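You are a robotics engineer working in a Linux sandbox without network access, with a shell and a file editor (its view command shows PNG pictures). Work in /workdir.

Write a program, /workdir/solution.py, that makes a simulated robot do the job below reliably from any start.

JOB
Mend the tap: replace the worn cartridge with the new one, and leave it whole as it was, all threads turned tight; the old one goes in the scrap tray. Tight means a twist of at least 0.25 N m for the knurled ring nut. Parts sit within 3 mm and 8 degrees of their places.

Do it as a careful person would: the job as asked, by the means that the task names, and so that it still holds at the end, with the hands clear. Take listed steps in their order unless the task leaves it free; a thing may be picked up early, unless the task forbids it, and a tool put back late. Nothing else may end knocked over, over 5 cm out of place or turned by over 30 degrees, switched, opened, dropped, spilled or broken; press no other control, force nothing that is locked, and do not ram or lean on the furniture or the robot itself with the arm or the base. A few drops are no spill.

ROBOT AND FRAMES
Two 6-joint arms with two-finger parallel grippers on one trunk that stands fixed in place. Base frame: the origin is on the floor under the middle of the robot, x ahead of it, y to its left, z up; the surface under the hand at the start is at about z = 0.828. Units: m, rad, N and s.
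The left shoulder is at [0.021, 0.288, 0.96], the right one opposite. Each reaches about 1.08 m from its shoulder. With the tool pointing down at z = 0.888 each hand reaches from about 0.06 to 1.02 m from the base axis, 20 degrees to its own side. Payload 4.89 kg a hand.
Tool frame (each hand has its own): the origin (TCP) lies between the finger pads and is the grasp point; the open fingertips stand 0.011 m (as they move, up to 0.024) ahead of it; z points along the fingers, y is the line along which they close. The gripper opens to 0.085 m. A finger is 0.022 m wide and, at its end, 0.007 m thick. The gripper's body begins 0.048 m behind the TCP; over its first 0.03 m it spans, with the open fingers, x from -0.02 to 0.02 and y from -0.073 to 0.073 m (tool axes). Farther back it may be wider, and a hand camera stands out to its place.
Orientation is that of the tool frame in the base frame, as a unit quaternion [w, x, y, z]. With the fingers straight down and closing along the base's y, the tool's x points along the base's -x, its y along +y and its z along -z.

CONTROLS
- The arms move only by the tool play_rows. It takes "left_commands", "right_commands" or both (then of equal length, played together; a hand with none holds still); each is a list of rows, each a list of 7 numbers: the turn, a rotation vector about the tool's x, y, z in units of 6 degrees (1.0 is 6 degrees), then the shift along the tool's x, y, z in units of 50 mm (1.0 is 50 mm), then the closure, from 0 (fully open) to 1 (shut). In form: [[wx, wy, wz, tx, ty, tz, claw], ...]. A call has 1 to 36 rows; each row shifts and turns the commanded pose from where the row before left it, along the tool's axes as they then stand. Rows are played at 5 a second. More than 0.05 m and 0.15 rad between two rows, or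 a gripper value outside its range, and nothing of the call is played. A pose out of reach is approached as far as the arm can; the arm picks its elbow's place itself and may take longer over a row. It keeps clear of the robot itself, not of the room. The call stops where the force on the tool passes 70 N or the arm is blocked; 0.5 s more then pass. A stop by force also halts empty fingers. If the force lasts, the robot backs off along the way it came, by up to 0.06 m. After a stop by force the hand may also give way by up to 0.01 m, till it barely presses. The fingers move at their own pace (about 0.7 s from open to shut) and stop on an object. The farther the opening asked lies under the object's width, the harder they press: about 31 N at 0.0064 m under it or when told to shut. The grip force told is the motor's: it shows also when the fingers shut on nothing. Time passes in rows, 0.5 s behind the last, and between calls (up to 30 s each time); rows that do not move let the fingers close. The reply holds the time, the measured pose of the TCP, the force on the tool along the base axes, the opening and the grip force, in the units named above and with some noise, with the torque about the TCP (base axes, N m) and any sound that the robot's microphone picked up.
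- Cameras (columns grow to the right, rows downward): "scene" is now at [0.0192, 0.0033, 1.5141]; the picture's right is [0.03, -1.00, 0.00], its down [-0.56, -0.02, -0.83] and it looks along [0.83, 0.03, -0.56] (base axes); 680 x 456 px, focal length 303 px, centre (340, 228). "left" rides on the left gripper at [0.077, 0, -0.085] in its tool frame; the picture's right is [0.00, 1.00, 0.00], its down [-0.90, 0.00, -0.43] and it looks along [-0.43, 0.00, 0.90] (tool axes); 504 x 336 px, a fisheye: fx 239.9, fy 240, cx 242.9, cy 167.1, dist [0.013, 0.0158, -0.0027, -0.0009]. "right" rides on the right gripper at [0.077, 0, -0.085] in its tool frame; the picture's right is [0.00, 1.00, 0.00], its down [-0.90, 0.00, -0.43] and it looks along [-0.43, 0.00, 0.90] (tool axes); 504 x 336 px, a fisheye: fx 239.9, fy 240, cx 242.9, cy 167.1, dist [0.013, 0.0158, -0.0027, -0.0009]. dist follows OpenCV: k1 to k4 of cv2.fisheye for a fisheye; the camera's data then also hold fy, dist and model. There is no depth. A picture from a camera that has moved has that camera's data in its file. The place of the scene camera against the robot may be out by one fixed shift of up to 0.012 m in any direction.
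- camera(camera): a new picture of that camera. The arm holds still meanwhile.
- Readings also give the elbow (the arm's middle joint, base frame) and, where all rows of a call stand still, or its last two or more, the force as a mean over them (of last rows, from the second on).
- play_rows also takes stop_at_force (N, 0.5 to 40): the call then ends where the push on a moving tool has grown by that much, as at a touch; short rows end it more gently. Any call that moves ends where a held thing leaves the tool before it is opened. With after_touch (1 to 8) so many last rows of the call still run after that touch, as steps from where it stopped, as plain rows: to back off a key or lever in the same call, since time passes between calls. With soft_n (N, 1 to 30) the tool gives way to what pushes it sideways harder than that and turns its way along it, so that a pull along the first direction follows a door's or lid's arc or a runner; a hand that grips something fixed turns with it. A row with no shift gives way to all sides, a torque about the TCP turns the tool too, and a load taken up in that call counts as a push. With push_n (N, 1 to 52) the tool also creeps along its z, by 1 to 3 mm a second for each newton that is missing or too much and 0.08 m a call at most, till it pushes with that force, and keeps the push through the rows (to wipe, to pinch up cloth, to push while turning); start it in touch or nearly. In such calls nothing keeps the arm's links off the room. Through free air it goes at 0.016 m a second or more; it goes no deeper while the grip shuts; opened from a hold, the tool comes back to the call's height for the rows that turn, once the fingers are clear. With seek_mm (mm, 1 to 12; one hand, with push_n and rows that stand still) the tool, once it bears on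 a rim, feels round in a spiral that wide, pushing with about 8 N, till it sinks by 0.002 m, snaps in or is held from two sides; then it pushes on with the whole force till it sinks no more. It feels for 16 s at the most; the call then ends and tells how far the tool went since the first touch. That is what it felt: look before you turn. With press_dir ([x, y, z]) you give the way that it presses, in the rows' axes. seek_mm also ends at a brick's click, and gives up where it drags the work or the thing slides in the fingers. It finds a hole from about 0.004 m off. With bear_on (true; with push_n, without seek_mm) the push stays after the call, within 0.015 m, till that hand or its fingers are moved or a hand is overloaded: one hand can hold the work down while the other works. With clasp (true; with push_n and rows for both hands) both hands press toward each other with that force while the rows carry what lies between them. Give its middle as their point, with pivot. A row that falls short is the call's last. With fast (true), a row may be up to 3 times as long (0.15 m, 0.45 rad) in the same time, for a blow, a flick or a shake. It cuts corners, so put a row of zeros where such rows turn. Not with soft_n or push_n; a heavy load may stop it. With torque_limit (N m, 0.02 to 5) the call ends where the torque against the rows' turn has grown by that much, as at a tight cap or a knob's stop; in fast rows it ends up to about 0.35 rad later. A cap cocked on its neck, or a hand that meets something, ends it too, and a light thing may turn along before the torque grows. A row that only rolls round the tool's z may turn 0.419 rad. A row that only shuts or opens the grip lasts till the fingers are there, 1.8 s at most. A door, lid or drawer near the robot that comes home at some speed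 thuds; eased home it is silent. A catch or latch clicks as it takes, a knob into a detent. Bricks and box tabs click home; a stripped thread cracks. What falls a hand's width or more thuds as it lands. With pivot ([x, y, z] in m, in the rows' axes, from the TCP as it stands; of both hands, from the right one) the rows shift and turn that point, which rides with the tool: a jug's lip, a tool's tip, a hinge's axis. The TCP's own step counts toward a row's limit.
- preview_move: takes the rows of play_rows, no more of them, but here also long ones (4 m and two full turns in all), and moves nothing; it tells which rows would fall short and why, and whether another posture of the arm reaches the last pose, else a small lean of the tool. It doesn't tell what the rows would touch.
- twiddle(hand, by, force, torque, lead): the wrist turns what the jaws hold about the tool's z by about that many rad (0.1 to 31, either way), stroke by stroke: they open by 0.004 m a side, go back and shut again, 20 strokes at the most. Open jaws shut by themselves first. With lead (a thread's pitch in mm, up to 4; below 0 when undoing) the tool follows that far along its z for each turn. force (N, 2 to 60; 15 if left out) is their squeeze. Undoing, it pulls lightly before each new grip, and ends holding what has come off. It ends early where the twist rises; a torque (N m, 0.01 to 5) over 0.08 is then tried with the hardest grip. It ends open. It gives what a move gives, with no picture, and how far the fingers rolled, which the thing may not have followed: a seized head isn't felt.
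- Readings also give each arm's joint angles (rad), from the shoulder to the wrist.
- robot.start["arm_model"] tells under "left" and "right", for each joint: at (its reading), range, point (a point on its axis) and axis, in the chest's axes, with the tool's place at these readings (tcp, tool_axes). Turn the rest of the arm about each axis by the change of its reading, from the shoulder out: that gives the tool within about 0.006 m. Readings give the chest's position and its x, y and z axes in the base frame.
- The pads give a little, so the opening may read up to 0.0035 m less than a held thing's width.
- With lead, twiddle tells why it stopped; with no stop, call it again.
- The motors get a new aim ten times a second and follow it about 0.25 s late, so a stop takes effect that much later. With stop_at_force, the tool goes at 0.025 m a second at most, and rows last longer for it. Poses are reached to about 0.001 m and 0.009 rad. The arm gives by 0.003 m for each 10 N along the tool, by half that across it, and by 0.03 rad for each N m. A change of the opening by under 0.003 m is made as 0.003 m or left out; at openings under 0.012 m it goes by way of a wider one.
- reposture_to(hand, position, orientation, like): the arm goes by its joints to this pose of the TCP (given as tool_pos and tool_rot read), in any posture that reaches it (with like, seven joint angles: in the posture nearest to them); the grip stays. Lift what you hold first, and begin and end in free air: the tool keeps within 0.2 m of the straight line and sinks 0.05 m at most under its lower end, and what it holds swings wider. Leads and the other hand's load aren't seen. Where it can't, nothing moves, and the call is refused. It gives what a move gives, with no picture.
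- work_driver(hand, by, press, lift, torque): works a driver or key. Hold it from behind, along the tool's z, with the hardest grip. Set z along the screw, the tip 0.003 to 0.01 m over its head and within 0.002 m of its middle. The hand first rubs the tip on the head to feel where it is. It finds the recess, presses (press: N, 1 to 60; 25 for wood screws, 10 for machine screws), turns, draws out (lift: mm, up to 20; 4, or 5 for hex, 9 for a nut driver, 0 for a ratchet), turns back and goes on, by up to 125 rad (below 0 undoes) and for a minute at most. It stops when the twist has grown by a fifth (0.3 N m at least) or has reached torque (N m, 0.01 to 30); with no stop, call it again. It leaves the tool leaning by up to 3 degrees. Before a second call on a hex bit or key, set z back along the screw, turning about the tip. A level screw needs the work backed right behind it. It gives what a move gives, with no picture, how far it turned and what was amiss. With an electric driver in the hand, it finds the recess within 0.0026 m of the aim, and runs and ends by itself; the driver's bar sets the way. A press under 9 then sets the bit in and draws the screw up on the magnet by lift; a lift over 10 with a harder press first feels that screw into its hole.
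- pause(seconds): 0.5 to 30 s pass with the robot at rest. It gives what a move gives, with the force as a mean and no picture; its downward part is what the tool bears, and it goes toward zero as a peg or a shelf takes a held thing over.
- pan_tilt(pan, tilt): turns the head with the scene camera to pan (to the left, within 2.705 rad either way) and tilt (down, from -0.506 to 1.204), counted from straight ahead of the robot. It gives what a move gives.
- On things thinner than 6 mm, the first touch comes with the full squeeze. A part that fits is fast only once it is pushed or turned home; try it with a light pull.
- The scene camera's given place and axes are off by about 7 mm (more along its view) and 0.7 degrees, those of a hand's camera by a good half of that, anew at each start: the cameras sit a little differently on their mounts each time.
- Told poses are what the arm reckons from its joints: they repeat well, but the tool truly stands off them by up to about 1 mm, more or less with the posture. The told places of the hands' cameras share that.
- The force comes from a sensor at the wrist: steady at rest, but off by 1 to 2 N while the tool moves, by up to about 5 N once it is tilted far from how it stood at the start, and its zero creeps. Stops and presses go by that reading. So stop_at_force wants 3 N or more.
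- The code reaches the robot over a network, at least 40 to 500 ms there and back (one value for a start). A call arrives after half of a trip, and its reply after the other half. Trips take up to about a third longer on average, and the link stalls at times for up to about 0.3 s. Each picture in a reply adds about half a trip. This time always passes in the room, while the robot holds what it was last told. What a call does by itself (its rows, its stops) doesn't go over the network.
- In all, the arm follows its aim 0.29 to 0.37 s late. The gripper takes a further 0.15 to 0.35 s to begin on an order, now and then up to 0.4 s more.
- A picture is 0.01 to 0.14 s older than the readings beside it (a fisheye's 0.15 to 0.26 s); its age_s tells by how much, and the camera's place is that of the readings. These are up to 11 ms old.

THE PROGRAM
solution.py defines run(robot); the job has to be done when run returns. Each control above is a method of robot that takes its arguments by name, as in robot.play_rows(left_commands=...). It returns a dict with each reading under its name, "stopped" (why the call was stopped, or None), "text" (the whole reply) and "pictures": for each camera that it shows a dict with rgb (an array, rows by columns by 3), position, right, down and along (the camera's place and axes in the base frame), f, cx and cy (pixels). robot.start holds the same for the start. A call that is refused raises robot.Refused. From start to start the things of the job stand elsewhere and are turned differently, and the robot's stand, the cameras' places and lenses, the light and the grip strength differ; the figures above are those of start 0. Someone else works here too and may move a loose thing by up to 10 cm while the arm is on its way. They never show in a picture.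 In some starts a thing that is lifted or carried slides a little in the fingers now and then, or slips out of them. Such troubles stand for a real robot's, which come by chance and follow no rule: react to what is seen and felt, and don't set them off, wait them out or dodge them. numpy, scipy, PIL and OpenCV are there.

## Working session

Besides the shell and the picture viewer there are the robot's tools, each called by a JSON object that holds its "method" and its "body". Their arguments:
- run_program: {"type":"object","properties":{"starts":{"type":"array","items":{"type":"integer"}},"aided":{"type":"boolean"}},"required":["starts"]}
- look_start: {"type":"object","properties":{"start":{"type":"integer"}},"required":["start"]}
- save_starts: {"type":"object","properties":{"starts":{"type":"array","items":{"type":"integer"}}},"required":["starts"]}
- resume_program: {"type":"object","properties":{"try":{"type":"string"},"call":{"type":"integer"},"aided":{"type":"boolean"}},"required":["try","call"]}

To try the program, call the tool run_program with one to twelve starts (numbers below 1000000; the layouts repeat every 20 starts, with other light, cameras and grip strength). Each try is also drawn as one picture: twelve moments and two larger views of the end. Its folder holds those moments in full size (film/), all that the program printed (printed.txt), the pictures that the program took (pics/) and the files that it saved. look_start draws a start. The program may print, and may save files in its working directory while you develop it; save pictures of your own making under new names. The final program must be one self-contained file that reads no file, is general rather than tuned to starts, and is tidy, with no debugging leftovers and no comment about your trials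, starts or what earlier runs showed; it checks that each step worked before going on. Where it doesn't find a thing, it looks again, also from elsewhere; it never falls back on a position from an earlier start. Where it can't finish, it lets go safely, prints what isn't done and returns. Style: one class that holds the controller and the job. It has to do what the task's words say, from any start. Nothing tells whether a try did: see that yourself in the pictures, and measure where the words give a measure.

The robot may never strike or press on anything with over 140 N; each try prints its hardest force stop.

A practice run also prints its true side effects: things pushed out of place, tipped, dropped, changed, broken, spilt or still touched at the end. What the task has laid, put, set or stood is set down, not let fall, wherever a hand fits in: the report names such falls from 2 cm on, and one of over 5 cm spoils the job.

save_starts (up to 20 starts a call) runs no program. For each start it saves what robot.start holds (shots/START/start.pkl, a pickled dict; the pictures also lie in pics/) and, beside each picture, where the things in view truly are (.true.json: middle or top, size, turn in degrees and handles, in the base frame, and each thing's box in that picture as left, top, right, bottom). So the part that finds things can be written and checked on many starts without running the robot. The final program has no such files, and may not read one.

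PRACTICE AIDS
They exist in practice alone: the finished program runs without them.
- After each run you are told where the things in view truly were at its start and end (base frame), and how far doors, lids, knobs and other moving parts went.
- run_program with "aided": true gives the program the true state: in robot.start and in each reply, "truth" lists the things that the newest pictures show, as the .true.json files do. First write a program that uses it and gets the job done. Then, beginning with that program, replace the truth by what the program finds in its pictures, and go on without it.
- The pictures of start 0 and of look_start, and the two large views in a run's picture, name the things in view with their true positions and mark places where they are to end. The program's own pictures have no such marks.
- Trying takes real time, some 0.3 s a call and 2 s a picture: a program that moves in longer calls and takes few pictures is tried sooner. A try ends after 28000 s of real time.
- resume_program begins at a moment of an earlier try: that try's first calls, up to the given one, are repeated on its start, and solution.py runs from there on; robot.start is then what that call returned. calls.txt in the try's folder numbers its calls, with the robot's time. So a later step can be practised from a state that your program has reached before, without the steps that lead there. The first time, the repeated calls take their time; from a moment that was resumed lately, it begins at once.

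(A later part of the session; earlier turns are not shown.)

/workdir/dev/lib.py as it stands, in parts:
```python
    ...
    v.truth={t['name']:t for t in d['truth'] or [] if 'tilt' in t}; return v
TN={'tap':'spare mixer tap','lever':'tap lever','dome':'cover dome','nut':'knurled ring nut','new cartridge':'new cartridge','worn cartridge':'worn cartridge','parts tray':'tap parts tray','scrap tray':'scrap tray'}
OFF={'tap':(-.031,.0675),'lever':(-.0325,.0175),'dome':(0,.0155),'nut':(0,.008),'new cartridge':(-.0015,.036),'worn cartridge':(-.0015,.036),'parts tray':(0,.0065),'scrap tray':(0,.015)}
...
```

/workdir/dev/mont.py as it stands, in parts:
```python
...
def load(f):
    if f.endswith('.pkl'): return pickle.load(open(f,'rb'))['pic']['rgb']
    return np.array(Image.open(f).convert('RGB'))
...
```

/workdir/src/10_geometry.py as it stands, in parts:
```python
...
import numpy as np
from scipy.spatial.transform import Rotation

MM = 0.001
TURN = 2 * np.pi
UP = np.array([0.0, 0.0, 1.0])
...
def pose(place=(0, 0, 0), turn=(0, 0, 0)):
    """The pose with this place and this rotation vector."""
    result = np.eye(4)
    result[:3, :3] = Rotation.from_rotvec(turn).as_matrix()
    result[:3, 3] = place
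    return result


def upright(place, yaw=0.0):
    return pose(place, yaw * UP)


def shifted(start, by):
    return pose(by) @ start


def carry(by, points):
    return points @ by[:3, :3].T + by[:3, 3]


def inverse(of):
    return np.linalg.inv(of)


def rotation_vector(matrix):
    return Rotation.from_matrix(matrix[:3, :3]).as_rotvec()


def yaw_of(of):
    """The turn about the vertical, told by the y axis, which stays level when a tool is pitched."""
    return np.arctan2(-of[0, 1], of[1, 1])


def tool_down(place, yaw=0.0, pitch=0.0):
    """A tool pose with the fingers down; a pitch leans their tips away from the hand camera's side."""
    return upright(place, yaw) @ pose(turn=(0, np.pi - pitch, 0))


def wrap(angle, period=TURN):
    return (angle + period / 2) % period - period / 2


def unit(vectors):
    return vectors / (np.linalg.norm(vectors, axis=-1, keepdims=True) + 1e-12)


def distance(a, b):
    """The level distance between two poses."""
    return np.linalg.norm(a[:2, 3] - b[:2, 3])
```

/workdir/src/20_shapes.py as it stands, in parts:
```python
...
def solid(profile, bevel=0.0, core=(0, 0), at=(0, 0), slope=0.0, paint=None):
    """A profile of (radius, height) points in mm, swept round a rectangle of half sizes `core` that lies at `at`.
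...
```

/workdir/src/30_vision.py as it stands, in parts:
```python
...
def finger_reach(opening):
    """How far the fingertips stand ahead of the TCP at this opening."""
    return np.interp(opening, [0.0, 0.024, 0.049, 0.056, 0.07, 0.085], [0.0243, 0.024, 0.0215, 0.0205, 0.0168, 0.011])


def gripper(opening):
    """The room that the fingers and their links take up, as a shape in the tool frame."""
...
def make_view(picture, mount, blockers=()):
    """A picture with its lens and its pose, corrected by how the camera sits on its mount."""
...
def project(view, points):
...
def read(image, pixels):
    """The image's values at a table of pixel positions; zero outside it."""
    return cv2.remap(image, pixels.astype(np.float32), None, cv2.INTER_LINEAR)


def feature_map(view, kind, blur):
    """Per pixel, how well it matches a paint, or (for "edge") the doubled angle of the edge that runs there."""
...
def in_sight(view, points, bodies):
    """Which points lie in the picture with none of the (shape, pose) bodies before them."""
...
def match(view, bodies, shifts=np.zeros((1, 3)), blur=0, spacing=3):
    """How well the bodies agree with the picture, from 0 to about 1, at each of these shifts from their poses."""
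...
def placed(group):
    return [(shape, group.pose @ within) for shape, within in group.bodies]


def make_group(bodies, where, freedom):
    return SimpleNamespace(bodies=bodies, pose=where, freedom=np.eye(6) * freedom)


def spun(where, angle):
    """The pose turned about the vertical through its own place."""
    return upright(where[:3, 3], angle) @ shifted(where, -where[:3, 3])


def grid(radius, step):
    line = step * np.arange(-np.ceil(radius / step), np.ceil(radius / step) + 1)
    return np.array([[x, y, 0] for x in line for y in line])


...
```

```bash
cd /workdir && for k in 1 17; do grep -E -B1 "^(screw|tight|push)" runs/013_start$k/log.txt | grep -v '^--' | sed 's/row [0-9]* (left hand)://; s/knurled ring nut//' | cut -c1-215 | grep -v '^grip'; echo; done | head -48; sed -n 1,12p runs/013_start1/calls.txt | cut -c1-150
```

```text
 t316 at [0.7672 0.0686 0.9816] yaw 2.68 e 0.7 -0.5 6.6 F [-0.3, 0.1, 0.1] T [-0.12, -0.05, 0.0] w 0.0488 36.8  the force on the tool changed by as much as was as  |nut [0.766, 0.069, 0.965] 173.0 t0
screw t326 at [0.7672 0.0687 0.9802] yaw -3.28 e 0.0 0.1 -1.4 F [0.9, -3.4, 2.6] T [0.08, 0.01, 0.08] w 0.0488 37.1   |nut [0.766, 0.069, 0.964] -167.0 t0 |mixer tap [0.739, 0.056, 0.895] -64.0 t0
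screw t344 at [0.766  0.069  0.9741] yaw -3.28 e -0.5 -0.1 -0.4 F [0.4, 1.6, 2.2] T [0.24, 0.02, 0.04] w 0.0491 37.6   |nut [0.766, 0.069, 0.963] -148.0 t0 |mixer tap [0.739, 0.056, 0.895] -64.0 t0
screw t362 at [0.7669 0.0689 0.9726] yaw -3.28 e 0.4 -0.2 -1.9 F [0.4, -1.3, 2.8] T [0.07, 0.0, 0.06] w 0.0497 37.1   |nut [0.766, 0.069, 0.961] -130.0 t0 |mixer tap [0.739, 0.056, 0.895] -64.0 t0
screw t373 at [0.7666 0.0698 0.9734] yaw 1.58 e 0.1 0.7 -1.1 F [-1.1, 2.3, -0.5] T [-0.13, -0.03, -0.08] w 0.0488 36.5  the torque grew by the amount asked; the commanded   |nut [0.766, 0.069, 0.961] 159.0 t0 |mixer
tight t381 at [0.7665 0.0687 0.9731] yaw 1.21 e -0.0 -0.4 -0.4 F [-0.36, 0.55, 0.12] T [-0.14, -0.3, 0.38] w 0.0488 37.6   |nut [0.766, 0.069, 0.961] 159.0 t0 |mixer tap [0.739, 0.056, 0.895] -64.0 t0
 t413 at [0.7664 0.0687 0.9727] yaw 0.43 e -0.1 -0.4 4.7 F [-0.4, 0.3, 1.1] T [0.01, 0.03, 0.03] w 0.056 37.0  the force on the tool changed by as much as was as  |dome [0.767, 0.069, 0.965] -65.0 t1
push t416 at [0.766  0.0688 0.9712] yaw 0.43 e -0.5 -0.3 14.2 F [-6.46, 2.45, 25.45] T [0.08, 0.19, 0.03] w 0.056 37.9  {'heard': 'snap'} |dome [0.766, 0.069, 0.964] -65.0 t0
 t444 at [0.7671 0.0691 1.008 ] yaw 0.44 e 0.6 0.0 6.0 F [-1.2, 0.6, 8.7] T [0.01, -0.02, 0.03] w 0.0416 37.8   |lever [0.737, 0.055, 1.0] -64.0 t0
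push t447 at [0.7671 0.0691 1.0052] yaw 0.44 e 0.6 0.0 15.2 F [-2.75, 1.79, 26.37] T [0.04, 0.02, 0.09] w 0.0416 38.0  {'heard': 'snap'} |lever [0.737, 0.055, 0.999] -64.0 t0

 t269 at [ 0.6347 -0.0076  0.9911] yaw 2.52 e 0.6 -0.9 16.1 F [0.2, -0.1, -1.1] T [0.05, 0.05, -0.02] w 0.0492 43.0  the force on the tool changed by as much as was ask  |nut [0.635, -0.008, 0.976] 164.0 t0
screw t281 at [ 0.6334 -0.0065  0.9799] yaw -3.44 e -1.3 1.1 -11.2 F [-6.3, 3.7, 3.6] T [0.04, 0.21, 0.02] w 0.0488 43.4   |nut [0.634, -0.007, 0.964] -177.0 t0 |mixer tap [0.612, -0.028, 0.895] -46.0 t0
screw t298 at [ 0.6342 -0.0067  0.9735] yaw -3.44 e 0.1 0.0 -1.0 F [3.5, -0.1, 2.7] T [-0.01, 0.05, 0.04] w 0.0492 42.9   |nut [0.634, -0.007, 0.963] -158.0 t0 |mixer tap [0.612, -0.028, 0.895] -46.0 t0
screw t316 at [ 0.6338 -0.0067  0.9718] yaw -3.44 e -0.3 0.0 -2.7 F [0.2, -0.4, 3.2] T [0.06, 0.1, 0.05] w 0.0497 43.2   |nut [0.634, -0.007, 0.962] -140.0 t0 |mixer tap [0.612, -0.028, 0.895] -46.0 t0
screw t328 at [ 0.6342 -0.0068  0.9731] yaw -0.37 e 0.1 -0.1 -1.4 F [-0.4, -0.7, 0.3] T [0.46, -0.24, -0.19] w 0.0497 43.4  the torque grew by the amount asked; the commanded  |nut [0.634, -0.007, 0.961] 55.0 t0 |mi
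tight t335 at [ 0.6341 -0.0068  0.9735] yaw 1.54 e -0.1 -0.1 0.1 F [-0.41, -0.72, 0.28] T [-0.03, -0.53, 0.21] w 0.0497 43.2   |nut [0.634, -0.007, 0.961] 54.0 t0 |mixer tap [0.612, -0.028, 0.895] -46.0 t0
tight t336 at [ 0.6341 -0.0068  0.9734] yaw 1.51 e -0.1 -0.1 -0.0 F [-0.24, -0.63, 0.35] T [-0.01, -0.55, 0.17] w 0.0497 43.1   |nut [0.634, -0.007, 0.961] 52.0 t0 |mixer tap [0.612, -0.028, 0.895] -46.0 t0
tight t338 at [ 0.6341 -0.0068  0.9734] yaw 1.48 e -0.1 -0.1 -0.0 F [-0.03, -0.38, 0.41] T [0.14, 0.45, 0.11] w 0.0497 43.6   |nut [0.634, -0.007, 0.961] 51.0 t0 |mixer tap [0.612, -0.028, 0.895] -46.0 t0
tight t339 at [ 0.634  -0.0068  0.9733] yaw 1.45 e -0.2 -0.1 -0.1 F [0.1, -0.84, 0.45] T [0.03, -0.19, 0.36] w 0.0497 43.4   |nut [0.634, -0.007, 0.961] 49.0 t0 |mixer tap [0.612, -0.028, 0.895] -46.0 t0
tight t340 at [ 0.634  -0.0068  0.9732] yaw 1.42 e -0.2 -0.1 -0.2 F [-0.3, -0.72, 0.21] T [0.0, -0.51, 0.28] w 0.0497 42.9   |nut [0.634, -0.007, 0.961] 48.0 t0 |mixer tap [0.612, -0.028, 0.895] -46.0 t0
tight t342 at [ 0.634  -0.0068  0.9731] yaw 1.39 e -0.2 -0.1 -0.3 F [-0.12, -0.68, 0.3] T [0.13, 0.01, 0.35] w 0.0497 43.6   |nut [0.634, -0.007, 0.961] 47.0 t0 |mixer tap [0.612, -0.028, 0.895] -46.0 t0
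tight t343 at [ 0.634  -0.0067  0.9731] yaw 1.36 e -0.2 0.0 -0.3 F [0.11, -0.65, 0.01] T [0.02, -0.33, 0.42] w 0.0497 42.9   |nut [0.634, -0.007, 0.961] 46.0 t0 |mixer tap [0.612, -0.028, 0.895] -46.0 t0
 t371 at [ 0.6346 -0.007   0.974 ] yaw 0.77 e 0.5 -0.3 6.0 F [-0.7, -0.4, 0.9] T [0.08, -0.08, 0.0] w 0.0559 43.7  the force on the tool changed by as much as was as  |dome [0.634, -0.007, 0.965] -46.0 t1
push t373 at [ 0.6343 -0.0066  0.9723] yaw 0.77 e 0.2 0.1 15.3 F [-4.98, 2.62, 29.12] T [0.17, 0.08, 0.03] w 0.0559 43.5  {'heard': 'snap'} |dome [0.634, -0.007, 0.964] -46.0 t0
 t397 at [ 0.6336 -0.0076  1.0074] yaw 0.77 e -0.5 -0.9 5.4 F [-0.6, -2.7, 9.9] T [0.02, -0.06, 0.0] w 0.0416 43.4   |lever [0.611, -0.029, 1.0] -46.0 t0
push t399 at [ 0.6335 -0.0076  1.0063] yaw 0.77 e -0.6 -0.9 16.3 F [-3.12, -1.1, 30.77] T [0.18, 0.18, -0.01] w 0.0416 43.2  {'heard': 'snap'} |lever [0.61, -0.029, 0.999] -46.0 t0

1 2.6 s play_rows
2 5.9 s play_rows
3 6.3 s camera
4 11.6 s play_rows
5 12.0 s camera
6 15.7 s play_rows
7 16.1 s camera
8 23.5 s play_rows
9 24.0 s camera
10 27.9 s play_rows
11 28.4 s camera
12 32.8 s play_rows
```

```bash
cd /workdir && cat > src/40_arm.py <<'E'

# ---------------------------------------------------------------------------------------------- arm

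def arm_pose(model, joints):
    """The tool's pose in the chest's axes at these joint angles, and its Jacobian."""
    total, axes, points = np.eye(4), [], []
    for angle, at, point, axis in zip(joints, model["at"], np.array(model["point"]), np.array(model["axis"])):
        axes.append(total[:3, :3] @ axis)
        points.append(carry(total, point))
        turn = pose(turn=axis * (angle - at))
        total = total @ shifted(turn, point - carry(turn, point))
    tool = pose(model["tcp"])
    tool[:3, :3] = Rotation.from_matrix(np.transpose(model["tool_axes"])).as_matrix()
    tool = total @ tool
    return tool, np.c_[np.cross(axes, tool[:3, 3] - points), axes].T


def arm_joints(model, target, joints):
    """Joint angles near the given ones that put the tool at the target (chest's axes), and what is left over."""
    joints = np.array(joints, float)
    for _ in range(25):
        tool, jacobian = arm_pose(model, joints)
        error = np.r_[target[:3, 3] - tool[:3, 3], rotation_vector(target @ inverse(tool))]
        if np.linalg.norm(error) < 1e-4:
            break
        step = jacobian.T @ np.linalg.solve(jacobian @ jacobian.T + 1e-4 * np.eye(6), error)
        joints += step / max(1, np.abs(step[:6]).max() / 0.4)
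        joints[3] = max(joints[3], 0.05)
    return joints, np.linalg.norm(error)


def lattice(low, high, step):
    lines = [np.linspace(a, b, int((b - a) / step) + 2) for a, b in zip(low, high)]
    return np.stack(np.meshgrid(*lines), -1).reshape(-1, 3)


def hand_points(opening):
    """Points all over the fingers, their links, the gripper's body and the camera, in the tool frame."""
    reach, half = finger_reach(opening), opening / 2
    side = np.vstack([lattice((-0.011, half, reach - 0.035), (0.011, half + 0.008, reach), 0.005),
                      lattice((-0.018, half, reach - 0.05), (0.018, half + 0.02, reach - 0.035), 0.009),
                      lattice((-0.02, 0.02, -0.078), (0.02, min(half + 0.04, 0.073), reach - 0.05), 0.012)])
    return np.vstack([side, side * [1, -1, 1], lattice((-0.04, -0.045, -0.16), (0.04, 0.045, -0.078), 0.015),
                      lattice((0.04, -0.025, -0.115), (0.097, 0.025, -0.07), 0.012)])

E
cat > src/50_job.py <<'E'

# ---------------------------------------------------------------------------------------------- the job

BENCH = 0.828
TRAVEL = BENCH + 0.224      # a TCP height at which the hand and its load pass over the tap
OVERVIEW = BENCH + 0.3
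WORKPLACE = pose((0.62, 0, BENCH))
FULL_OPENING = 0.085
FLOORS = {"parts tray": 0.004, "scrap tray": 0.004, "tap": 0.01}

# seat: the height of the part's foot over the tap's; width: the opening that holds it; grip: the TCP's height over
# its foot; keyed: the turns against it at which it can be gripped, where its yaw matters.
PARTS = {
    "lever": SimpleNamespace(seat=0.153, width=0.0415, grip=0.025, keyed=(0, np.pi)),
    "dome": SimpleNamespace(seat=0.120, width=0.056, grip=0.024, keyed=None),
    "nut": SimpleNamespace(seat=0.125, width=0.049, grip=0.0235, keyed=None),
    "new cartridge": SimpleNamespace(seat=0.100, width=0.012, grip=0.0775, keyed=(0, np.pi / 2, -np.pi / 2, np.pi)),
    "worn cartridge": SimpleNamespace(seat=0.100, width=0.023, grip=0.0655, keyed=None),
}
ANY_TURN = np.array([0, 1, -1, 2, -2, 3, -3, 4, -4, 5, -5, 6]) * TURN / 12
THREAD_PITCH, THREAD_TURNS, STROKE = 0.0015, 3.1, 5.18
TIGHT = 0.38                # N m, with a margin over what the job asks for

# How far a fit may move a pose: shifts along and turns about x, y and z.
ON_BENCH = np.array([0.02, 0.02, 0.001, 0, 0, 0.2])
IN_FINGERS = np.array([0.003, 0.0006, 0.003, 0.01, 0.04, 0.06])
MOUNT = np.array([0.004, 0.004, 0.004, 0.007, 0.007, 0.007])
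SEEN = 0.3                  # the least match that counts as seeing a thing


class TapRepair:
    """Holds what is known about the hands and the things, and does the job. A failed check raises RuntimeError."""

    def __init__(self, robot):
        self.robot = robot
        self.readings = robot.start
        self.left, self.right = (
            SimpleNamespace(side=side, model=robot.start["arm_model"][side], opening=FULL_OPENING, mount=None,
                            holds=None, grip=None, width=None, rest=tool_down((0.4, y, BENCH + 0.37)))
            for side, y in (("left", 0.42), ("right", -0.48)))
        self.places = {}                                            # poses of the things that stand by themselves
        self.stack = ["worn cartridge", "nut", "dome", "lever"]     # what is fitted to the tap
        self.strayed = set()                                        # parts that slipped or were not set down well
        self.first_views = []
        self.sounds = []
        self.undone = 0.0                                           # how far the nut has been turned back

    def run(self):
        steps = [("find the tap and the trays", self.survey),
                 ("take off the lever", lambda: self.take_off("lever")),
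                 ("take off the dome", lambda: self.take_off("dome")),
                 ("take off the ring nut", lambda: self.take_off("nut")),
                 ("put the worn cartridge in the scrap tray", self.scrap),
                 ("put in the new cartridge", self.put_in_cartridge),
                 ("screw the ring nut tight", self.screw_on),
                 ("press on the dome", lambda: self.press_on("dome")),
                 ("press on the lever", lambda: self.press_on("lever")),
                 ("check the scrap tray", self.scrap)]
        while steps and self.attempt(*steps[0]):
            steps.pop(0)
        for hand in (self.left, self.right):
            self.attempt(f"clear the {hand.side} hand", lambda: self.withdraw(hand))
        print("Not done: " + "; ".join(text for text, _ in steps) if steps else "The tap is mended.")

    def attempt(self, text, step, tries=6):
        """Do a step, taking it up again from how things then stand where one of its checks fails."""
        for _ in range(tries):
            try:
                for hand in (self.left, self.right):
                    self.back_off(hand)
                step()
                return True
            except (RuntimeError, self.robot.Refused) as trouble:
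                print(f"Trouble while trying to {text}: {trouble}")
        return False

    # ------------------------------------------------------------------------------------------ moving

    def tool(self, hand):
        w, x, y, z = self.readings[hand.side + "_tool_rot"]
        return pose(self.readings[hand.side + "_tool_pos"], Rotation.from_quat([x, y, z, w]).as_rotvec())

    def chest(self):
        return pose(self.readings["chest position"], rotation_vector(np.transpose(self.readings["chest axes"])))

    def joints(self, hand, target):
        """The joint angles that put the tool at the target, or None where the arm has no room for that."""
        joints, error = arm_joints(hand.model, inverse(self.chest()) @ target, hand.model["at"])
        joints[6] = wrap(joints[6])
        low, high = np.transpose(hand.model["range"])
        margin = np.array([0.05, 0.05, 0, 0.15, 0.05, 0.05, 0.04])
        free = np.all((joints >= low + margin) & (joints <= high - margin)) and np.sin(joints[5]) > 0.2
        return joints if free and error < 1e-3 else None

    def within_reach(self, hand, target):
        """The target, drawn toward the shoulder and turned off the wrist's stop as far as need be."""
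        inward = unit((carry(self.chest(), np.array(hand.model["point"][0])) - target[:3, 3]) * [1, 1, 0])
        for pull in np.linspace(0, 0.7, 15) ** 2:
            for turn in (0, 0.3):
                if self.joints(hand, spun(shifted(target, pull * inward), turn)) is not None:
                    return spun(shifted(target, pull * inward), turn)
        raise RuntimeError(f"the {hand.side} hand cannot get near its aim")

    def wrist_middle(self, hand, place):
        """The tool yaw over this place at which the wrist is in the middle of its range."""
        near = self.within_reach(hand, tool_down((*place[:2, 3], TRAVEL)))
        return yaw_of(near) - self.joints(hand, near)[6] * np.sign(hand.model["axis"][6][2])

    def play(self, hand, rows, **options):
        """Play rows of (turn, shift) at the hand's opening. Returns why they were stopped, if they were."""
        claw = 1 - hand.opening / FULL_OPENING
        rows = [[*map(float, row / np.repeat([np.radians(6), 0.05], 3)), float(claw)] for row in rows]
        for first in range(0, len(rows), 36):
            self.readings = self.robot.play_rows(**{hand.side + "_commands": rows[first:first + 36]}, **options)
            self.sounds.append(str(self.readings.get("heard")))
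            if hand.holds and self.width(hand) < 0.6 * hand.width:
                name = self.let_go(hand)
                self.strayed.add(name)
                raise RuntimeError(f"the {name} slipped out of the fingers")
            if self.readings["stopped"]:
                break
        return self.readings["stopped"]

    def wait(self, hand, rows=2, **options):
        return self.play(hand, np.zeros((rows, 6)), **options)

    def width(self, hand):
        return self.readings[hand.side + "_gripper_width"]

    def set_opening(self, hand, opening):
        hand.opening = min(opening, FULL_OPENING)
        self.wait(hand, 1)

    def move(self, hand, target, speed=0.2, **options):
        """Go straight to the target, turning the way that the wrist allows. Returns the reason of a stop."""
        start, chest = self.tool(hand), self.chest()
        first, _ = arm_joints(hand.model, inverse(chest) @ start, self.readings[hand.side + "_joint angles"])
        last = self.joints(hand, target)
        way, turn = target[:3, 3] - start[:3, 3], rotation_vector(inverse(start) @ target)
        if np.linalg.norm(way) < 0.06 and np.linalg.norm(turn) < 0.03:
            turned = lambda part: start @ pose(turn=part * turn)
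        elif last is not None:
            turned = lambda part: chest @ arm_pose(hand.model, first + part * (last - first))[0]
        else:
            raise RuntimeError(f"the {hand.side} hand cannot reach its aim")
        fine = [turned(part) for part in np.linspace(0, 1, 13)]
        rate = 12 * max(np.linalg.norm(rotation_vector(inverse(a) @ b)) for a, b in zip(fine, fine[1:]))
        count = int(max(np.linalg.norm(way) / (speed / 5), rate / 0.145)) + 1
        rows, aim = [], start
        for part in np.arange(1, count + 1) / count:
            ahead = turned(part)
            ahead[:3, 3] = start[:3, 3] + part * way
            if np.linalg.norm(ahead[:3, 3] - aim[:3, 3]) < 0.12 * MM:   # the arm ignores shorter shifts
                ahead[:3, 3] = aim[:3, 3]
            step = inverse(aim) @ ahead
            rows.append(np.r_[rotation_vector(step), step[:3, 3]])
            aim = ahead
        return self.play(hand, rows, **options)

    def go(self, hand, target, exactly=False, **options):
        """Move to the target through free air, and see that the tool got there."""
        options.setdefault("speed", 0.1 if hand.holds else 0.2)
        for _ in range(3):
            stopped = self.move(hand, target, **options)
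            if stopped:
                raise RuntimeError(f"the {hand.side} hand was {stopped}")
            if exactly:
                self.wait(hand, 1)
            error = inverse(target) @ self.tool(hand)
            off = max(np.linalg.norm(error[:3, 3]), 0.08 * np.linalg.norm(rotation_vector(error)))
            if off < (0.35 if exactly else 4) * MM:
                break
        if off > 5 * MM:
            raise RuntimeError(f"the {hand.side} hand fell short of its aim")

    def raised(self, hand, target, height=TRAVEL):
        return self.within_reach(hand, shifted(target, max(height - target[2, 3], 0) * UP))

    def travel(self, hand, target):
        """Go to the target over the top of everything, with the other hand out of the way."""
        other = self.right if hand is self.left else self.left
        if distance(self.tool(other), other.rest) > 0.02:
            self.go(other, self.raised(other, self.tool(other), other.rest[2, 3] - 0.1))
            self.go(other, other.rest)
        start = self.tool(hand)
        if distance(start, target) > 0.025 or np.linalg.norm(rotation_vector(inverse(start) @ target)) > 0.3:
            for waypoint in (start, target):
                if waypoint[2, 3] < TRAVEL - 0.004:
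                    self.go(hand, self.raised(hand, waypoint))
        self.go(hand, target)

    def back_off(self, hand):
        """Free the hand of whatever it was doing: up from the work, with its load if that comes along."""
        if not hand.holds and hand.opening == 0:
            self.set_opening(hand, self.width(hand) + 0.016)
        if self.tool(hand)[2, 3] < TRAVEL - 0.015:
            up = shifted(self.tool(hand), (min(TRAVEL - 0.01 - self.tool(hand)[2, 3], 0.055)) * UP)
            if self.move(hand, up, stop_at_force=15) and hand.holds:
                self.strayed.add(self.release(hand))
                self.back_off(hand)

    def withdraw(self, hand):
        if hand.holds:
            self.put_down(hand, "parts tray")
        self.travel(hand, hand.rest)

    # ------------------------------------------------------------------------------------------ looking

    def bodies(self, name):
        if name != "tap":
            return [(SHAPES[name], np.eye(4))]
        return [(SHAPES["tap"], np.eye(4)), (SHAPES["socket"], pose(0.12 * UP)),
                *[(SHAPES[part], pose(PARTS[part].seat * UP)) for part in self.stack]]

    def seat(self, name):
        return self.places["tap"] @ pose(PARTS[name].seat * UP)

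    def place_of(self, name):
        return self.seat(name) if name in self.stack else self.places[name]

    def floor_under(self, point, margin=0.0):
        """The tray or stand that is under the point by this margin, if any, and the height of what is there."""
        for name in FLOORS.keys() & self.places.keys():
            local, base = carry(inverse(self.places[name]), point)[:2], SHAPES[name][0]
            if np.all((local > base.low[:2] + margin) & (local < base.high[:2] - margin)):
                return name, BENCH + FLOORS[name]
        return None, BENCH

    def look(self, hand):
        """A view from the hand's camera. How the hand holds its load is measured anew in it."""
        self.wait(hand)
        picture = self.robot.camera(camera=hand.side)["pictures"][hand.side]
        view = make_view(picture, np.eye(4) if hand.mount is None else hand.mount,
                         [(gripper(self.width(hand)), self.tool(hand))])
        if hand.holds:
            self.measure_grip(hand, view)
            view.blockers.append((SHAPES[hand.holds], self.tool(hand) @ hand.grip))
        return view

    def measure_grip(self, hand, view):
        """Fit the held part to the view; it may have slid along the pads or swung between them."""
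        tool, bodies = self.tool(hand), self.bodies(hand.holds)
        pinch = tool @ pose((0, 0, 0.015))
        slides = lattice((-0.008, 0, -0.004), (0.008, 0, 0.012), 0.0021)[81:] @ tool[:3, :3].T
        trials = []
        for swing in np.arange(-6, 7) * 0.08:
            for spin in (-0.1, 0, 0.1) if PARTS[hand.holds].keyed else (0,):
                where = pinch @ pose(turn=(0, swing, spin)) @ inverse(pinch) @ tool @ hand.grip
                scores = match(view, [(SHAPES[hand.holds], where)], slides, 1.2)
                trials.append((scores.max() - 0.05 * abs(swing), shifted(where, slides[scores.argmax()])))
        results = []
        for where in [tool @ hand.grip] + [where for _, where in sorted(trials, key=lambda entry: -entry[0])[:3]]:
            freedom = np.kron(np.eye(2), tool[:3, :3])
            freedom[:3, 3:] = np.cross(tool[:3, :3].T, where[:3, 3] - pinch[:3, 3]).T
            group = make_group(bodies, where, 0)
            group.freedom = freedom * IN_FINGERS
            if not PARTS[hand.holds].keyed:
                group.freedom[3:] -= np.outer(where[:3, 2], where[:3, 2] @ group.freedom[3:])
            fit([view], [group])
            results.append((match(view, placed(group))[0] + (0 if results else 0.02), group.pose))
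        score, where = max(results, key=lambda entry: entry[0])
        if score > 0.6 * SEEN:
            hand.grip = inverse(tool) @ where

    def measure(self, view, name, freedom=ON_BENCH, radius=0.012):
        """Fit a thing to the view near where it is thought to be. Tells whether it is there."""
        keyed = name not in PARTS or PARTS[name].keyed
        freedom = freedom * [1, 1, 1, 1, 1, bool(keyed)]
        score, where = search(view, self.bodies(name), [(self.places[name], 0.1 if keyed else 0)], radius, freedom)
        if name == "new cartridge" and score > 0.7 * SEEN:
            where = self.turn_to_lug(view, where)
            score = match(view, [(SHAPES[name], where)])[0]
        if score > SEEN:
            self.places[name] = where
        return score > SEEN

    def turn_to_lug(self, view, where):
        """The cartridge's pose turned to where its red lug shows, or turned well on where none shows."""
        shape = SHAPES["new cartridge"]
        turns = [where @ upright((0, 0, 0), angle) for angle in np.arange(90) * TURN / 90]
        spots = np.array([carry(turned, shape[-1].cloud) for turned in turns])
        red = read(feature_map(view, "red", 0.7), project(view, spots)).mean(1)
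        if red.max() < 0.3:
            return turns[35]
        group = make_group([(shape, np.eye(4))], turns[red.argmax()], ON_BENCH)
        fit([view], [group])
        return group.pose

    def guesses(self, name, around):
        """The ways in which a thing may stand at a place, each with the span of yaws to be tried."""
        ground = pose((*around[:2, 3], BENCH + (0.004 if name in PARTS else 0)))
        if name not in PARTS:
            return [(ground, np.pi if name == "tap" else np.pi / 2)]
        return [(ground, np.pi if name == "lever" else 0)]

    def spot(self, view, name, around, radius):
        """Search a view for a thing, leaving out what is known to be something else."""
        score, where = search(view, self.bodies(name), self.guesses(name, around), radius, ON_BENCH * [1, 1, 4, 1, 1, 1])
        if score > 0.85 * SEEN:
            self.places[name] = shifted(where, (self.floor_under(where[:3, 3])[1] * (name in PARTS)
                                                + BENCH * (name not in PARTS) - where[2, 3]) * UP)
        return score > 0.85 * SEEN

    def hunt(self, hand, name):
        """Look for a thing from above where it was last known, and then from further and further off."""
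        around = self.places.get(name, WORKPLACE)
        for shift in sorted(grid(0.4, 0.2), key=np.linalg.norm):
            middle = shifted(around, shift)
            if abs(middle[0, 3] - WORKPLACE[0, 3]) < 0.3 and abs(middle[1, 3]) < 0.6:
                self.travel(hand, self.within_reach(hand, tool_down((*middle[:2, 3], OVERVIEW))))
                if self.spot(self.look(hand), name, middle, 0.15):
                    return
        raise RuntimeError(f"the {name} is not to be seen")

    def approach(self, hand, name, hover, **options):
        """Go to hover() and measure the thing from there, until it is seen where it was expected."""
        for _ in range(6):
            if name not in self.places:
                self.hunt(hand, name)
            expected = self.places[name]
            self.travel(hand, hover())
            view = self.look(hand)
            if not self.measure(view, name, **options):
                self.hunt(hand, name)
            elif (distance(expected, self.places[name]) < 0.008
                  and np.linalg.norm(rotation_vector(expected @ inverse(self.places[name]))) < 0.25):
                return view
        raise RuntimeError(f"the {name} does not stay where it was seen")

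    def calibrate(self, hand, tray):
        """Find how the hand's camera sits on its mount, from views of the tap and a tray from all sides."""
        def over(name, height, yaw=0.0, pitch=0.0):
            return self.within_reach(hand, tool_down((*self.places[name][:2, 3], height), yaw, pitch))

        rough = dict(freedom=ON_BENCH * [1, 1, 8, 1, 1, 1], radius=0.05)
        views = [self.approach(hand, "tap", lambda: over("tap", OVERVIEW), **rough)]
        middle = self.wrist_middle(hand, self.places["tap"])
        for yaw, pitch in [(middle - 2.4, 0), (middle - 0.8, 0), (0, 0.45), (middle + 0.8, 0), (middle + 2.4, 0)]:
            self.travel(hand, over("tap", TRAVEL + 0.015, yaw, pitch))
            views.append(self.look(hand))
        views.append(self.approach(hand, tray, lambda: over(tray, TRAVEL + 0.04), **rough))
        groups = [make_group(self.bodies(name), shifted(self.places[name], (BENCH - self.places[name][2, 3]) * UP),
                             ON_BENCH) for name in ("tap", tray)]
        fit(views, groups, MOUNT, reaches=(10, 8, 6, 5, 4, 3, 3, 2, 2, 2, 1.5, 1.5))
        if min(match(view, placed(groups[0]))[0] for view in views[:-1]) < SEEN:
            raise RuntimeError("the views of the tap do not agree")
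        hand.mount = inverse(views[0].told) @ views[0].pose
        self.places["tap"], self.places[tray] = (group.pose for group in groups)
        self.first_views += views

    def survey(self):
        scene = make_view(self.robot.camera(camera="scene")["pictures"]["scene"], np.eye(4))
        for name in ("tap", "parts tray", "scrap tray"):
            self.spot(scene, name, WORKPLACE, 0.42)
        self.calibrate(self.left, "parts tray")
        if not self.spot(self.first_views[-1], "new cartridge", self.places["parts tray"], 0.17):
            self.hunt(self.left, "new cartridge")

    # ------------------------------------------------------------------------------------------ picking and placing

    def obstacles(self, but):
        points = [carry(where @ within, part.samples[::3, 0]) for name, where in self.places.items() if name != but
                  for shape, within in self.bodies(name) for part in shape]
        return cKDTree(np.vstack(points))

    def choose(self, hand, tools, opening, obstacles):
        """The first of these tool poses that is in reach and has room, or else the one with the most room."""
        points, best = hand_points(opening), (0.002, None)
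        for tool in tools:
            room = min(obstacles.query(carry(tool, points) + rise * UP, distance_upper_bound=0.01)[0].min()
                       for rise in (0, 0.03, 0.06)) if obstacles else 1
            if room > best[0] and all(self.joints(hand, shifted(tool, rise * UP)) is not None for rise in (0, 0.04)):
                best = (room, tool)
                if room > 0.01:
                    break
        if best[1] is None:
            raise RuntimeError(f"the {hand.side} hand has no room for the work")
        return best[1]

    def grip_for(self, hand, name):
        """The tool pose at which to grip the part as it now stands."""
        part, where = PARTS[name], self.place_of(name)
        if name == "worn cartridge":
            outward = np.arctan2(*(where[:2, 3] - hand.model["point"][0][:2])[::-1])
            tools = [tool_down(carry(where, 0.046 * UP), outward + turn, 0.25) @ pose((0, 0, -0.0195))
                     for turn in ANY_TURN]
        else:
            tools = [where @ tool_down(part.grip * UP, turn) for turn in part.keyed or ANY_TURN]
        if part.keyed:
            tools = [tool for tool in tools if self.joints(hand, self.seat(name) @ inverse(where) @ tool) is not None]
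        return self.choose(hand, tools, part.width + 0.016, None if name in self.stack else self.obstacles(name))

    def hover_over(self, hand, tool):
        return self.raised(hand, tool, min(tool[2, 3] + 0.075, TRAVEL))

    def close_on(self, hand, name, tool):
        """Lower the open fingers round the part and shut them on it."""
        width = PARTS[name].width
        self.go(hand, shifted(tool, (self.tool(hand)[2, 3] - tool[2, 3] - 0.012) * UP))
        self.go(hand, tool, exactly=True, stop_at_force=8)
        self.set_opening(hand, 0)
        if abs(self.width(hand) - width) > 0.005:
            raise RuntimeError(f"the fingers did not shut on the {name}")

    def pick_up(self, hand, name):
        """Grip the part, on the tap or wherever it stands, and lift it clear."""
        self.set_opening(hand, PARTS[name].width + 0.016)
        self.approach(hand, "tap" if name in self.stack else name,
                      lambda: self.hover_over(hand, self.grip_for(hand, name)))
        self.close_on(hand, name, self.grip_for(hand, name))
        self.lift(hand, name)

    def lift(self, hand, name):
        fitted = name in self.stack
        hand.holds, hand.width, hand.grip = name, self.width(hand), inverse(self.tool(hand)) @ self.place_of(name)
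        self.stack = [part for part in self.stack if part != name]
        self.places.pop(name, None)
        start = self.tool(hand)
        if self.move(hand, shifted(start, 0.012 * UP), stop_at_force=8 if name == "nut" else 20):
            self.release(hand)
            if fitted:
                self.stack.append(name)
                del self.places[name]
            raise RuntimeError(f"the {name} does not come free")
        self.go(hand, shifted(start, max(0.012, min(0.06, TRAVEL - 0.012 - start[2, 3])) * UP), speed=0.05)

    def let_go(self, hand):
        """Note that the hand holds its part no more, and where the part then was."""
        name, hand.holds = hand.holds, None
        self.places[name] = self.tool(hand) @ hand.grip
        return name

    def release(self, hand):
        name = self.let_go(hand)
        self.set_opening(hand, self.width(hand) + 0.014)
        return name

    def spots(self, name, tray):
        """Poses for a part in a tray, those furthest from the other parts first."""
        if tray == "scrap tray":
            return [self.places[tray] @ upright(FLOORS[tray] * UP, turn) for turn in ANY_TURN]
        # The tray's frame is taken with its x axis pointing away from the robot.
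        frame = spun(self.places[tray], wrap(yaw_of(self.places[tray]), np.pi) - yaw_of(self.places[tray]))
        others = cKDTree(np.vstack([carry(self.places[part], SHAPES[part][0].samples[:, 0] if part != "lever" else
                                          np.vstack([solid.samples[:, 0] for solid in SHAPES[part]]))[:, :2]
                                    for part in PARTS if part in self.places and part != name] + [[[9, 9]]]))
        own = np.vstack([solid.samples[::9, 0] for solid in SHAPES[name]])
        spots = [frame @ pose((x, y, FLOORS[tray])) for x in np.linspace(0 if name == "lever" else -0.055, 0.055, 7)
                 for y in np.linspace(-0.075, 0.06, 8)]
        spots.sort(key=lambda spot: -others.query(carry(spot, own)[:, :2])[0].min())
        return [spun(spot, turn) for spot in spots[:12] for turn in ((0,) if name == "lever" else ANY_TURN[[0, 6, 5, 11]])]

    def put_down(self, hand, tray):
        """Set the held part down in a tray, upright, and see that it stands there."""
        name = hand.holds

        def target():
            tools = [spot @ inverse(hand.grip) for spot in self.spots(name, tray)]
            if tray == "scrap tray":
                tools.sort(key=lambda tool: -tool[:3, 2] @ (tool[:3, 3] - hand.model["point"][0]))
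            return self.choose(hand, tools, hand.width + 0.014, self.obstacles(name))

        for _ in range(3):
            view = self.approach(hand, tray, lambda: self.raised(hand, target(), BENCH + 0.19))
            moved = [part for part in PARTS if part in self.places and part not in self.strayed
                     and self.floor_under(self.places[part][:3, 3])[0] == tray
                     and in_sight(view, carry(self.places[part], SHAPES[part][0].cloud), []).mean() > 0.8
                     and not self.measure(view, part)]
            if not moved:
                break
            self.hunt(hand, moved[0])
        tool = target()
        self.travel(hand, shifted(tool, 0.1 * UP))
        self.go(hand, shifted(tool, 0.03 * UP))
        self.look(hand)
        tool = tool @ inverse(tool @ hand.grip) @ self.level(tool @ hand.grip, BENCH + FLOORS[tray])
        self.go(hand, shifted(tool, 0.012 * UP), stop_at_force=5)
        if not self.move(hand, shifted(tool, -0.012 * UP), speed=0.015, stop_at_force=3.5):
            raise RuntimeError(f"the {name} did not touch down")
        self.strayed.add(self.release(hand))
        self.places[name] = self.level(self.places[name], BENCH + FLOORS[tray])
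        self.go(hand, shifted(self.tool(hand), 0.07 * UP), speed=0.1)
        if not self.measure(self.look(hand), name):
            raise RuntimeError(f"the {name} does not stand where it was set down")
        self.strayed.discard(name)

    @staticmethod
    def level(where, height):
        return upright((*where[:2, 3], height), yaw_of(where))

    # ------------------------------------------------------------------------------------------ taking apart

    def take_off(self, name):
        hand = self.left
        if name == "nut" and name in self.stack:
            self.unscrew(hand)
        elif hand.holds != name:
            self.pick_up(hand, name)
        self.put_down(hand, "parts tray")

    def regrip_nut(self, hand, yaw, height):
        """Open the fingers, turn them back round the nut, and shut them on it again."""
        self.set_opening(hand, PARTS["nut"].width + 0.016)
        tool = tool_down(carry(self.seat("nut"), height * UP), yaw)
        self.go(hand, tool, exactly=True)
        self.set_opening(hand, 0)
        if abs(self.width(hand) - PARTS["nut"].width) > 0.004:
            raise RuntimeError("the fingers did not shut on the nut")
        return tool

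    def unscrew(self, hand):
        """Turn the nut back stroke by stroke, following its thread, and lift it off."""
        self.set_opening(hand, PARTS["nut"].width + 0.016)
        self.approach(hand, "tap", lambda: self.hover_over(hand, self.grip_for(hand, "nut")))
        middle = self.wrist_middle(hand, self.places["tap"])
        grip, enough = PARTS["nut"].grip - 0.002, max((THREAD_TURNS + 0.15) * TURN, self.undone + 1)
        self.close_on(hand, "nut", self.grip_for(hand, "nut"))
        while self.undone < enough:
            risen = THREAD_PITCH * min(self.undone / TURN, THREAD_TURNS)
            tool = self.regrip_nut(hand, middle - STROKE / 2, grip + risen)
            if self.move(hand, shifted(spun(tool, STROKE), THREAD_PITCH * STROKE / TURN * UP), torque_limit=0.65):
                raise RuntimeError("the nut binds")
            self.undone += STROKE
        risen = THREAD_PITCH * THREAD_TURNS
        self.regrip_nut(hand, yaw_of(self.grip_for(hand, "nut")), PARTS["nut"].grip + risen)
        self.lift(hand, "nut")

    def scrap(self):
        hand, name = self.right, "worn cartridge"
        if hand.mount is None:
            self.calibrate(hand, "scrap tray")
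        if name in self.places and name not in self.strayed:
            self.approach(hand, "scrap tray", lambda: self.within_reach(
                hand, tool_down((*self.places["scrap tray"][:2, 3], TRAVEL))))
            self.approach(hand, name, lambda: self.tool(hand))
            if self.floor_under(self.places[name][:3, 3], 0.01)[0] == "scrap tray":
                return
        if hand.holds != name:
            self.pick_up(hand, name)
        self.put_down(hand, "scrap tray")

    # ------------------------------------------------------------------------------------------ building up

    def gap(self, hand):
        """How far the held part is over its seat."""
        return (self.tool(hand) @ hand.grip)[2, 3] - self.seat(hand.holds)[2, 3]

    def offer(self, hand, name, rests_at):
        """Fetch a part and lower it onto the tap until it rests this far over its seat."""
        def target():
            turns = (0,) if PARTS[name].keyed else ANY_TURN
            return self.choose(hand, [spun(self.seat(name), turn) @ inverse(hand.grip) for turn in turns], 0, None)

        def lower():
            self.move(hand, shifted(self.tool(hand), (rests_at - 0.005 - self.gap(hand)) * UP), speed=0.012,
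                      stop_at_force=6)
            return self.gap(hand) < rests_at + 0.002

        if hand.holds != name:
            self.pick_up(hand, name)
        self.approach(hand, "tap", lambda: self.raised(hand, target()))
        entry = 0.04 if name == "new cartridge" else 0.176 - PARTS[name].seat
        self.go(hand, shifted(target(), entry * UP), exactly=True)
        if lower() or lower():
            return
        self.wait(hand, 8, push_n=8, seek_mm=3)
        if lower():
            return
        for wiggle in (0.1, -0.2) if PARTS[name].keyed else ():
            self.move(hand, spun(self.tool(hand), wiggle), push_n=5, torque_limit=0.2)
            if lower():
                return
        raise RuntimeError(f"the {name} does not go onto its seat")

    def confirm(self, hand, name):
        """Lift the open hand, and see that the part sits at its seat."""
        self.back_off(hand)
        self.places.pop(name, None)
        self.strayed.discard(name)
        self.stack.append(name)
        view = self.look(hand)
        self.measure(view, "tap")
        view.blockers += [(shape, self.places["tap"] @ within) for shape, within in self.bodies("tap")[:-1]]
        group = make_group(self.bodies(name), self.seat(name), [0.0002, 0.0002, 0.004, 0, 0, 0.1])
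        fit([view], [group], reaches=(6, 4, 3, 2, 1.5))
        if match(view, placed(group))[0] < 0.7 * SEEN or abs(group.pose[2, 3] - self.seat(name)[2, 3]) > 0.0025:
            self.stack.pop()
            self.places[name] = group.pose
            self.strayed.add(name)
            raise RuntimeError(f"the {name} is not at its seat")

    def put_in_cartridge(self):
        self.offer(self.left, "new cartridge", 0)
        self.confirm(self.left, self.release(self.left))

    def press_on(self, name):
        """Put the dome or the lever on, and press until it snaps home."""
        hand = self.left
        self.offer(hand, name, 0.001)
        self.sounds.clear()
        for force in (26, 38):
            self.move(hand, shifted(self.tool(hand), -0.03 * UP), speed=0.01, stop_at_force=force)
            if any("snap" in sound for sound in self.sounds):
                return self.confirm(hand, self.release(hand))
        raise RuntimeError(f"the {name} did not snap home")

    def twist(self, hand):
        """The mean torque on the tool about the vertical."""
        values = []
        for _ in range(4):
            self.wait(hand, 1)
            values.append(self.readings[hand.side + "_ft_torque"][2])
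        return np.mean(values)

    def screw_on(self):
        hand = self.left
        self.offer(hand, "nut", THREAD_PITCH * THREAD_TURNS)
        self.release(hand)
        middle, grip, turned = self.wrist_middle(hand, self.places["tap"]), PARTS["nut"].grip - 0.002, 0.0
        for _ in range(7):
            tool = self.regrip_nut(hand, middle + STROKE / 2, grip + THREAD_PITCH * max(THREAD_TURNS - turned / TURN, 0))
            wrist = self.readings[hand.side + "_joint angles"][6]
            stopped = self.move(hand, spun(tool, -STROKE), push_n=3, torque_limit=0.15)
            turned += abs(self.readings[hand.side + "_joint angles"][6] - wrist)
            if stopped and turned > (THREAD_TURNS - 0.6) * TURN:
                break
        else:
            raise RuntimeError("the nut does not run down its thread")
        self.set_opening(hand, PARTS["nut"].width + 0.016)
        zero = self.twist(hand)
        self.regrip_nut(hand, middle + 1, grip)
        for _ in range(30):
            self.move(hand, spun(self.tool(hand), -0.035))
            if self.twist(hand) - zero > TIGHT:
                break
        else:
            raise RuntimeError("the nut does not get tight")
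        self.set_opening(hand, PARTS["nut"].width + 0.016)
        self.confirm(hand, "nut")


def run(robot):
    TapRepair(robot).run()
E
sed -i 's/^from scipy.spatial.transform import Rotation/from scipy.spatial import cKDTree\nfrom scipy.spatial.transform import Rotation/' src/10_geometry.py
cat > dev/wrap.py <<'E'


# ==== dev wrapper (never in the final file)
import json, pickle, time as _time, traceback, functools
cv2.setNumThreads(1)
np.set_printoptions(precision=1, suppress=True, linewidth=200)
_log = open('log.txt', 'w'); _tr = open('truth.jsonl', 'w')
_S = SimpleNamespace(job=None, known={}, t=0, n=0, depth=0, pic=0)
_TN={'tap':'spare mixer tap','lever':'tap lever','dome':'cover dome','nut':'knurled ring nut','new cartridge':'new cartridge','worn cartridge':'worn cartridge','parts tray':'tap parts tray','scrap tray':'scrap tray'}
_OFF={'tap':(-.031,.0675),'lever':(-.0325,.0175),'dome':(0,.0155),'nut':(0,.008),'new cartridge':(-.0015,.036),'worn cartridge':(-.0015,.036),'parts tray':(0,.0065),'scrap tray':(0,.015)}
def LOG(*a): print('%3d t%3.0f' % (_S.n, _S.t), ' ' * _S.depth, *a, file=_log, flush=True)
def _err(name, where):
    t = _S.known.get(_TN[name])
    if not t: return ''
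    c = carry(where, np.array([_OFF[name][0], 0, _OFF[name][1]]))
    return 'err %s yaw %.1f tilt %.1f/%d' % ((c - t['centre']) / MM, np.degrees(wrap(yaw_of(where) - np.radians(t['yaw'] + 90))), np.degrees(np.arccos(np.clip(where[2, 2], -1, 1))), t['tilt'])
class _Proxy:
    def __init__(s, r): s.r = r; s.start = r.start; s.Refused = r.Refused; s.note(r.start)
    def note(s, o):
        _S.t = o.get('time_s', _S.t)
        th = {t['name']: t for t in o.get('truth') or [] if 'tilt' in t}; _S.known.update(th)
        print(json.dumps(dict(n=_S.n, t=o.get('time_s'), L=o.get('left_tool_pos'), Lq=o.get('left_tool_rot'), Lw=o.get('left_gripper_width'), R=o.get('right_tool_pos'), Rq=o.get('right_tool_rot'), Rw=o.get('right_gripper_width'), heard=o.get('heard'), stopped=o.get('stopped'), things={n: t['centre'] + [t['yaw'], t['tilt']] for n, t in th.items()})), file=_tr, flush=True)
    def __getattr__(s, name):
        def call(**kw):
            o = getattr(s.r, name)(**kw); _S.n += 1; s.note(o)
            if name == 'camera':
                j = _S.job; _S.pic += 1
                pickle.dump(dict(pic=o['pictures'][kw['camera']], truth=list(_S.known.values()), read={k: v for k, v in j.readings.items() if k != 'pictures'}, state=_state(j)), open('p%03d.pkl' % _S.n, 'wb'))
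            elif name == 'play_rows':
                h = 'left' if 'left_commands' in kw else 'right'; opt = {k: v for k, v in kw.items() if 'commands' not in k}
                rows = np.array(kw[h + '_commands'])
                if opt or o['stopped'] or o.get('heard') or np.any(rows[:, :6]):
                    LOG('.', h[0], len(rows), *['%s=%s' % (k[:6], v) for k, v in opt.items()], 'at', np.array(o[h + '_tool_pos']) / MM, 'F', np.array(o[h + '_contact_force']), 'Tz', o[h + '_ft_torque'][2], 'w%.1f' % (o[h + '_gripper_width'] / MM), (o['stopped'] or '').split('): ')[-1][:34], o.get('heard') or '')
            return o
        return call
def _state(j):
    return dict(places=dict(j.places), stack=list(j.stack), strayed=set(j.strayed), undone=j.undone, hands={h.side: {k: v for k, v in vars(h).items()} for h in (j.left, j.right)})
def _trace(name, after=None):
    f = getattr(TapRepair, name)
    def g(self, *a, **kw):
        args = [x if isinstance(x, str) else x.side for x in a if isinstance(x, str) or hasattr(x, 'side')]
        if not after: LOG('>', name, *args)
        _S.depth += 1; t = _time.process_time()
        try: r = f(self, *a, **kw)
        except RuntimeError as e:
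            if not hasattr(e, 'told'): e.told = 1; LOG('!!', e)
            raise
        finally: _S.depth -= 1
        if after: LOG('=', name, *args, after(self, r, *a), 'cpu%.0f' % (_time.process_time() - t))
        return r
    setattr(TapRepair, name, g)
_search = search
def search(*a, **kw):
    r = _search(*a, **kw); _S.q = r[0]; return r
for _n in ('survey', 'hunt', 'pick_up', 'put_down', 'unscrew', 'offer', 'confirm', 'scrap', 'screw_on', 'press_on', 'withdraw', 'stand_up', 'hand_over', 'recover'):
    if hasattr(TapRepair, _n): _trace(_n)
_trace('measure', lambda s, r, v, n, *a: '%s q%.2f %s' % (r, _S.q, _err(n, s.places[n])))
_trace('spot', lambda s, r, v, n, *a: '%s q%.2f %s' % (r, _S.q, (s.places[n][:3, 3] / MM, _err(n, s.places[n])) if r else ''))
_trace('measure_grip', lambda s, r, h, v: '%s q%.2f grip %s %s %s' % (h.holds, match(v, [(SHAPES[h.holds], s.tool(h) @ h.grip)])[0], h.grip[:3, 3] / MM, np.degrees(h.grip[:2, 2]), _err(h.holds, s.tool(h) @ h.grip)))
_trace('calibrate', lambda s, r, h, t: '%s %s %s' % (h.mount[:3, 3] / MM, rotation_vector(h.mount) / MM, _err('tap', s.places['tap'])))
_trace('twist', lambda s, r, h: '%.2f nut yaw %s' % (r, _S.known.get(_TN['nut'], {}).get('yaw')))
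_trace('gap', lambda s, r, h: '%.1f' % (r / MM))
def run(robot):
    _S.job = TapRepair(_Proxy(robot))
    try: MAIN(_S.job)
    except Exception:
        LOG(traceback.format_exc()); print(traceback.format_exc()[-900:])
    print('t', _S.t, 'calls', _S.n, 'cpu %.0f' % _time.process_time())
def MAIN(job): job.run()
E
cat > mk.sh <<'E'
#!/bin/bash
# mk.sh final | mk.sh [extra dev files]
cd /workdir
if [ "$1" = final ]; then cat src/*.py > solution.py; else cat src/*.py dev/wrap.py "$@" > solution.py; fi
python -m py_compile solution.py && wc -l solution.py
E
chmod +x mk.sh; ./mk.sh
cat > dev/t11.py <<'E'
import sys,glob,pickle,time
for f in sorted(glob.glob('/workdir/src/*.py')): exec(compile(open(f).read(),f,'exec'))
np.set_printoptions(precision=3,suppress=True,linewidth=200)
s=pickle.load(open('shots/0/start.pkl','rb')); j=TapRepair(SimpleNamespace(start=s))
t=time.time()
for h in (j.left,j.right):
    print(j.joints(h,j.tool(h)), j.joints(h,h.rest), j.wrist_middle(h,pose((.67,-.06,0))))
    for yaw in (0,2,-3.1): print(yaw,j.joints(h,tool_down((.67,-.06,1.0),yaw)),j.joints(h,tool_down((.6,0,.86),yaw,-1.05)))
print(j.joints(j.left,tool_down((.767,.069,1.052),.4)),j.within_reach(j.right,tool_down((.767,.069,1.128)))[:3,3],time.time()-t)
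print(lattice((-0.008, 0, -0.004), (0.008, 0, 0.012), 0.0021).shape, len(hand_points(.06)))
E
python dev/t11.py
```

```text
1172 solution.py
[ 0.286 -0.088  0.     1.382  1.294  1.571  0.286] [-0.406 -0.409  0.     1.748  1.339  1.571 -0.406] -0.4929822716595047
0 [0.493 0.703 0.    0.976 1.679 1.571 0.493] [0.354 1.265 0.    0.362 0.605 1.265 0.182]
2 [0.493 0.703 0.    0.976 1.679 1.571 2.493] [0.201 0.73  0.    2.058 3.587 0.794 2.543]
-3.1 [ 0.493  0.703  0.     0.976  1.679  1.571 -2.607] [ 0.664  0.794  0.     1.925  3.643  2.168 -2.741]
[ 0.11  -0.047  0.     1.449  1.402  1.569  0.11 ] [-0.573 -0.396  0.     1.74   1.345  1.571 -0.573] 0.342846972672886
0 [0.343 0.525 0.    1.265 1.791 1.571 0.343] [0.354 1.267 0.    0.358 0.603 1.265 0.182]
2 [ 0.343  0.525  0.     1.265  1.791  1.571 -1.657] [ 0.756  0.875  0.     1.241  1.606  2.535 -0.973]
-3.1 [ 0.343  0.526  0.     1.265  1.791  1.571 -2.84 ] [ 0.638  0.788  0.     1.955  3.708  2.079 -2.816]
[0.29  0.739 0.    0.781 1.52  1.571 0.69 ] [0.716 0.033 1.128] 0.13288283348083496
(162, 3) 1340
```

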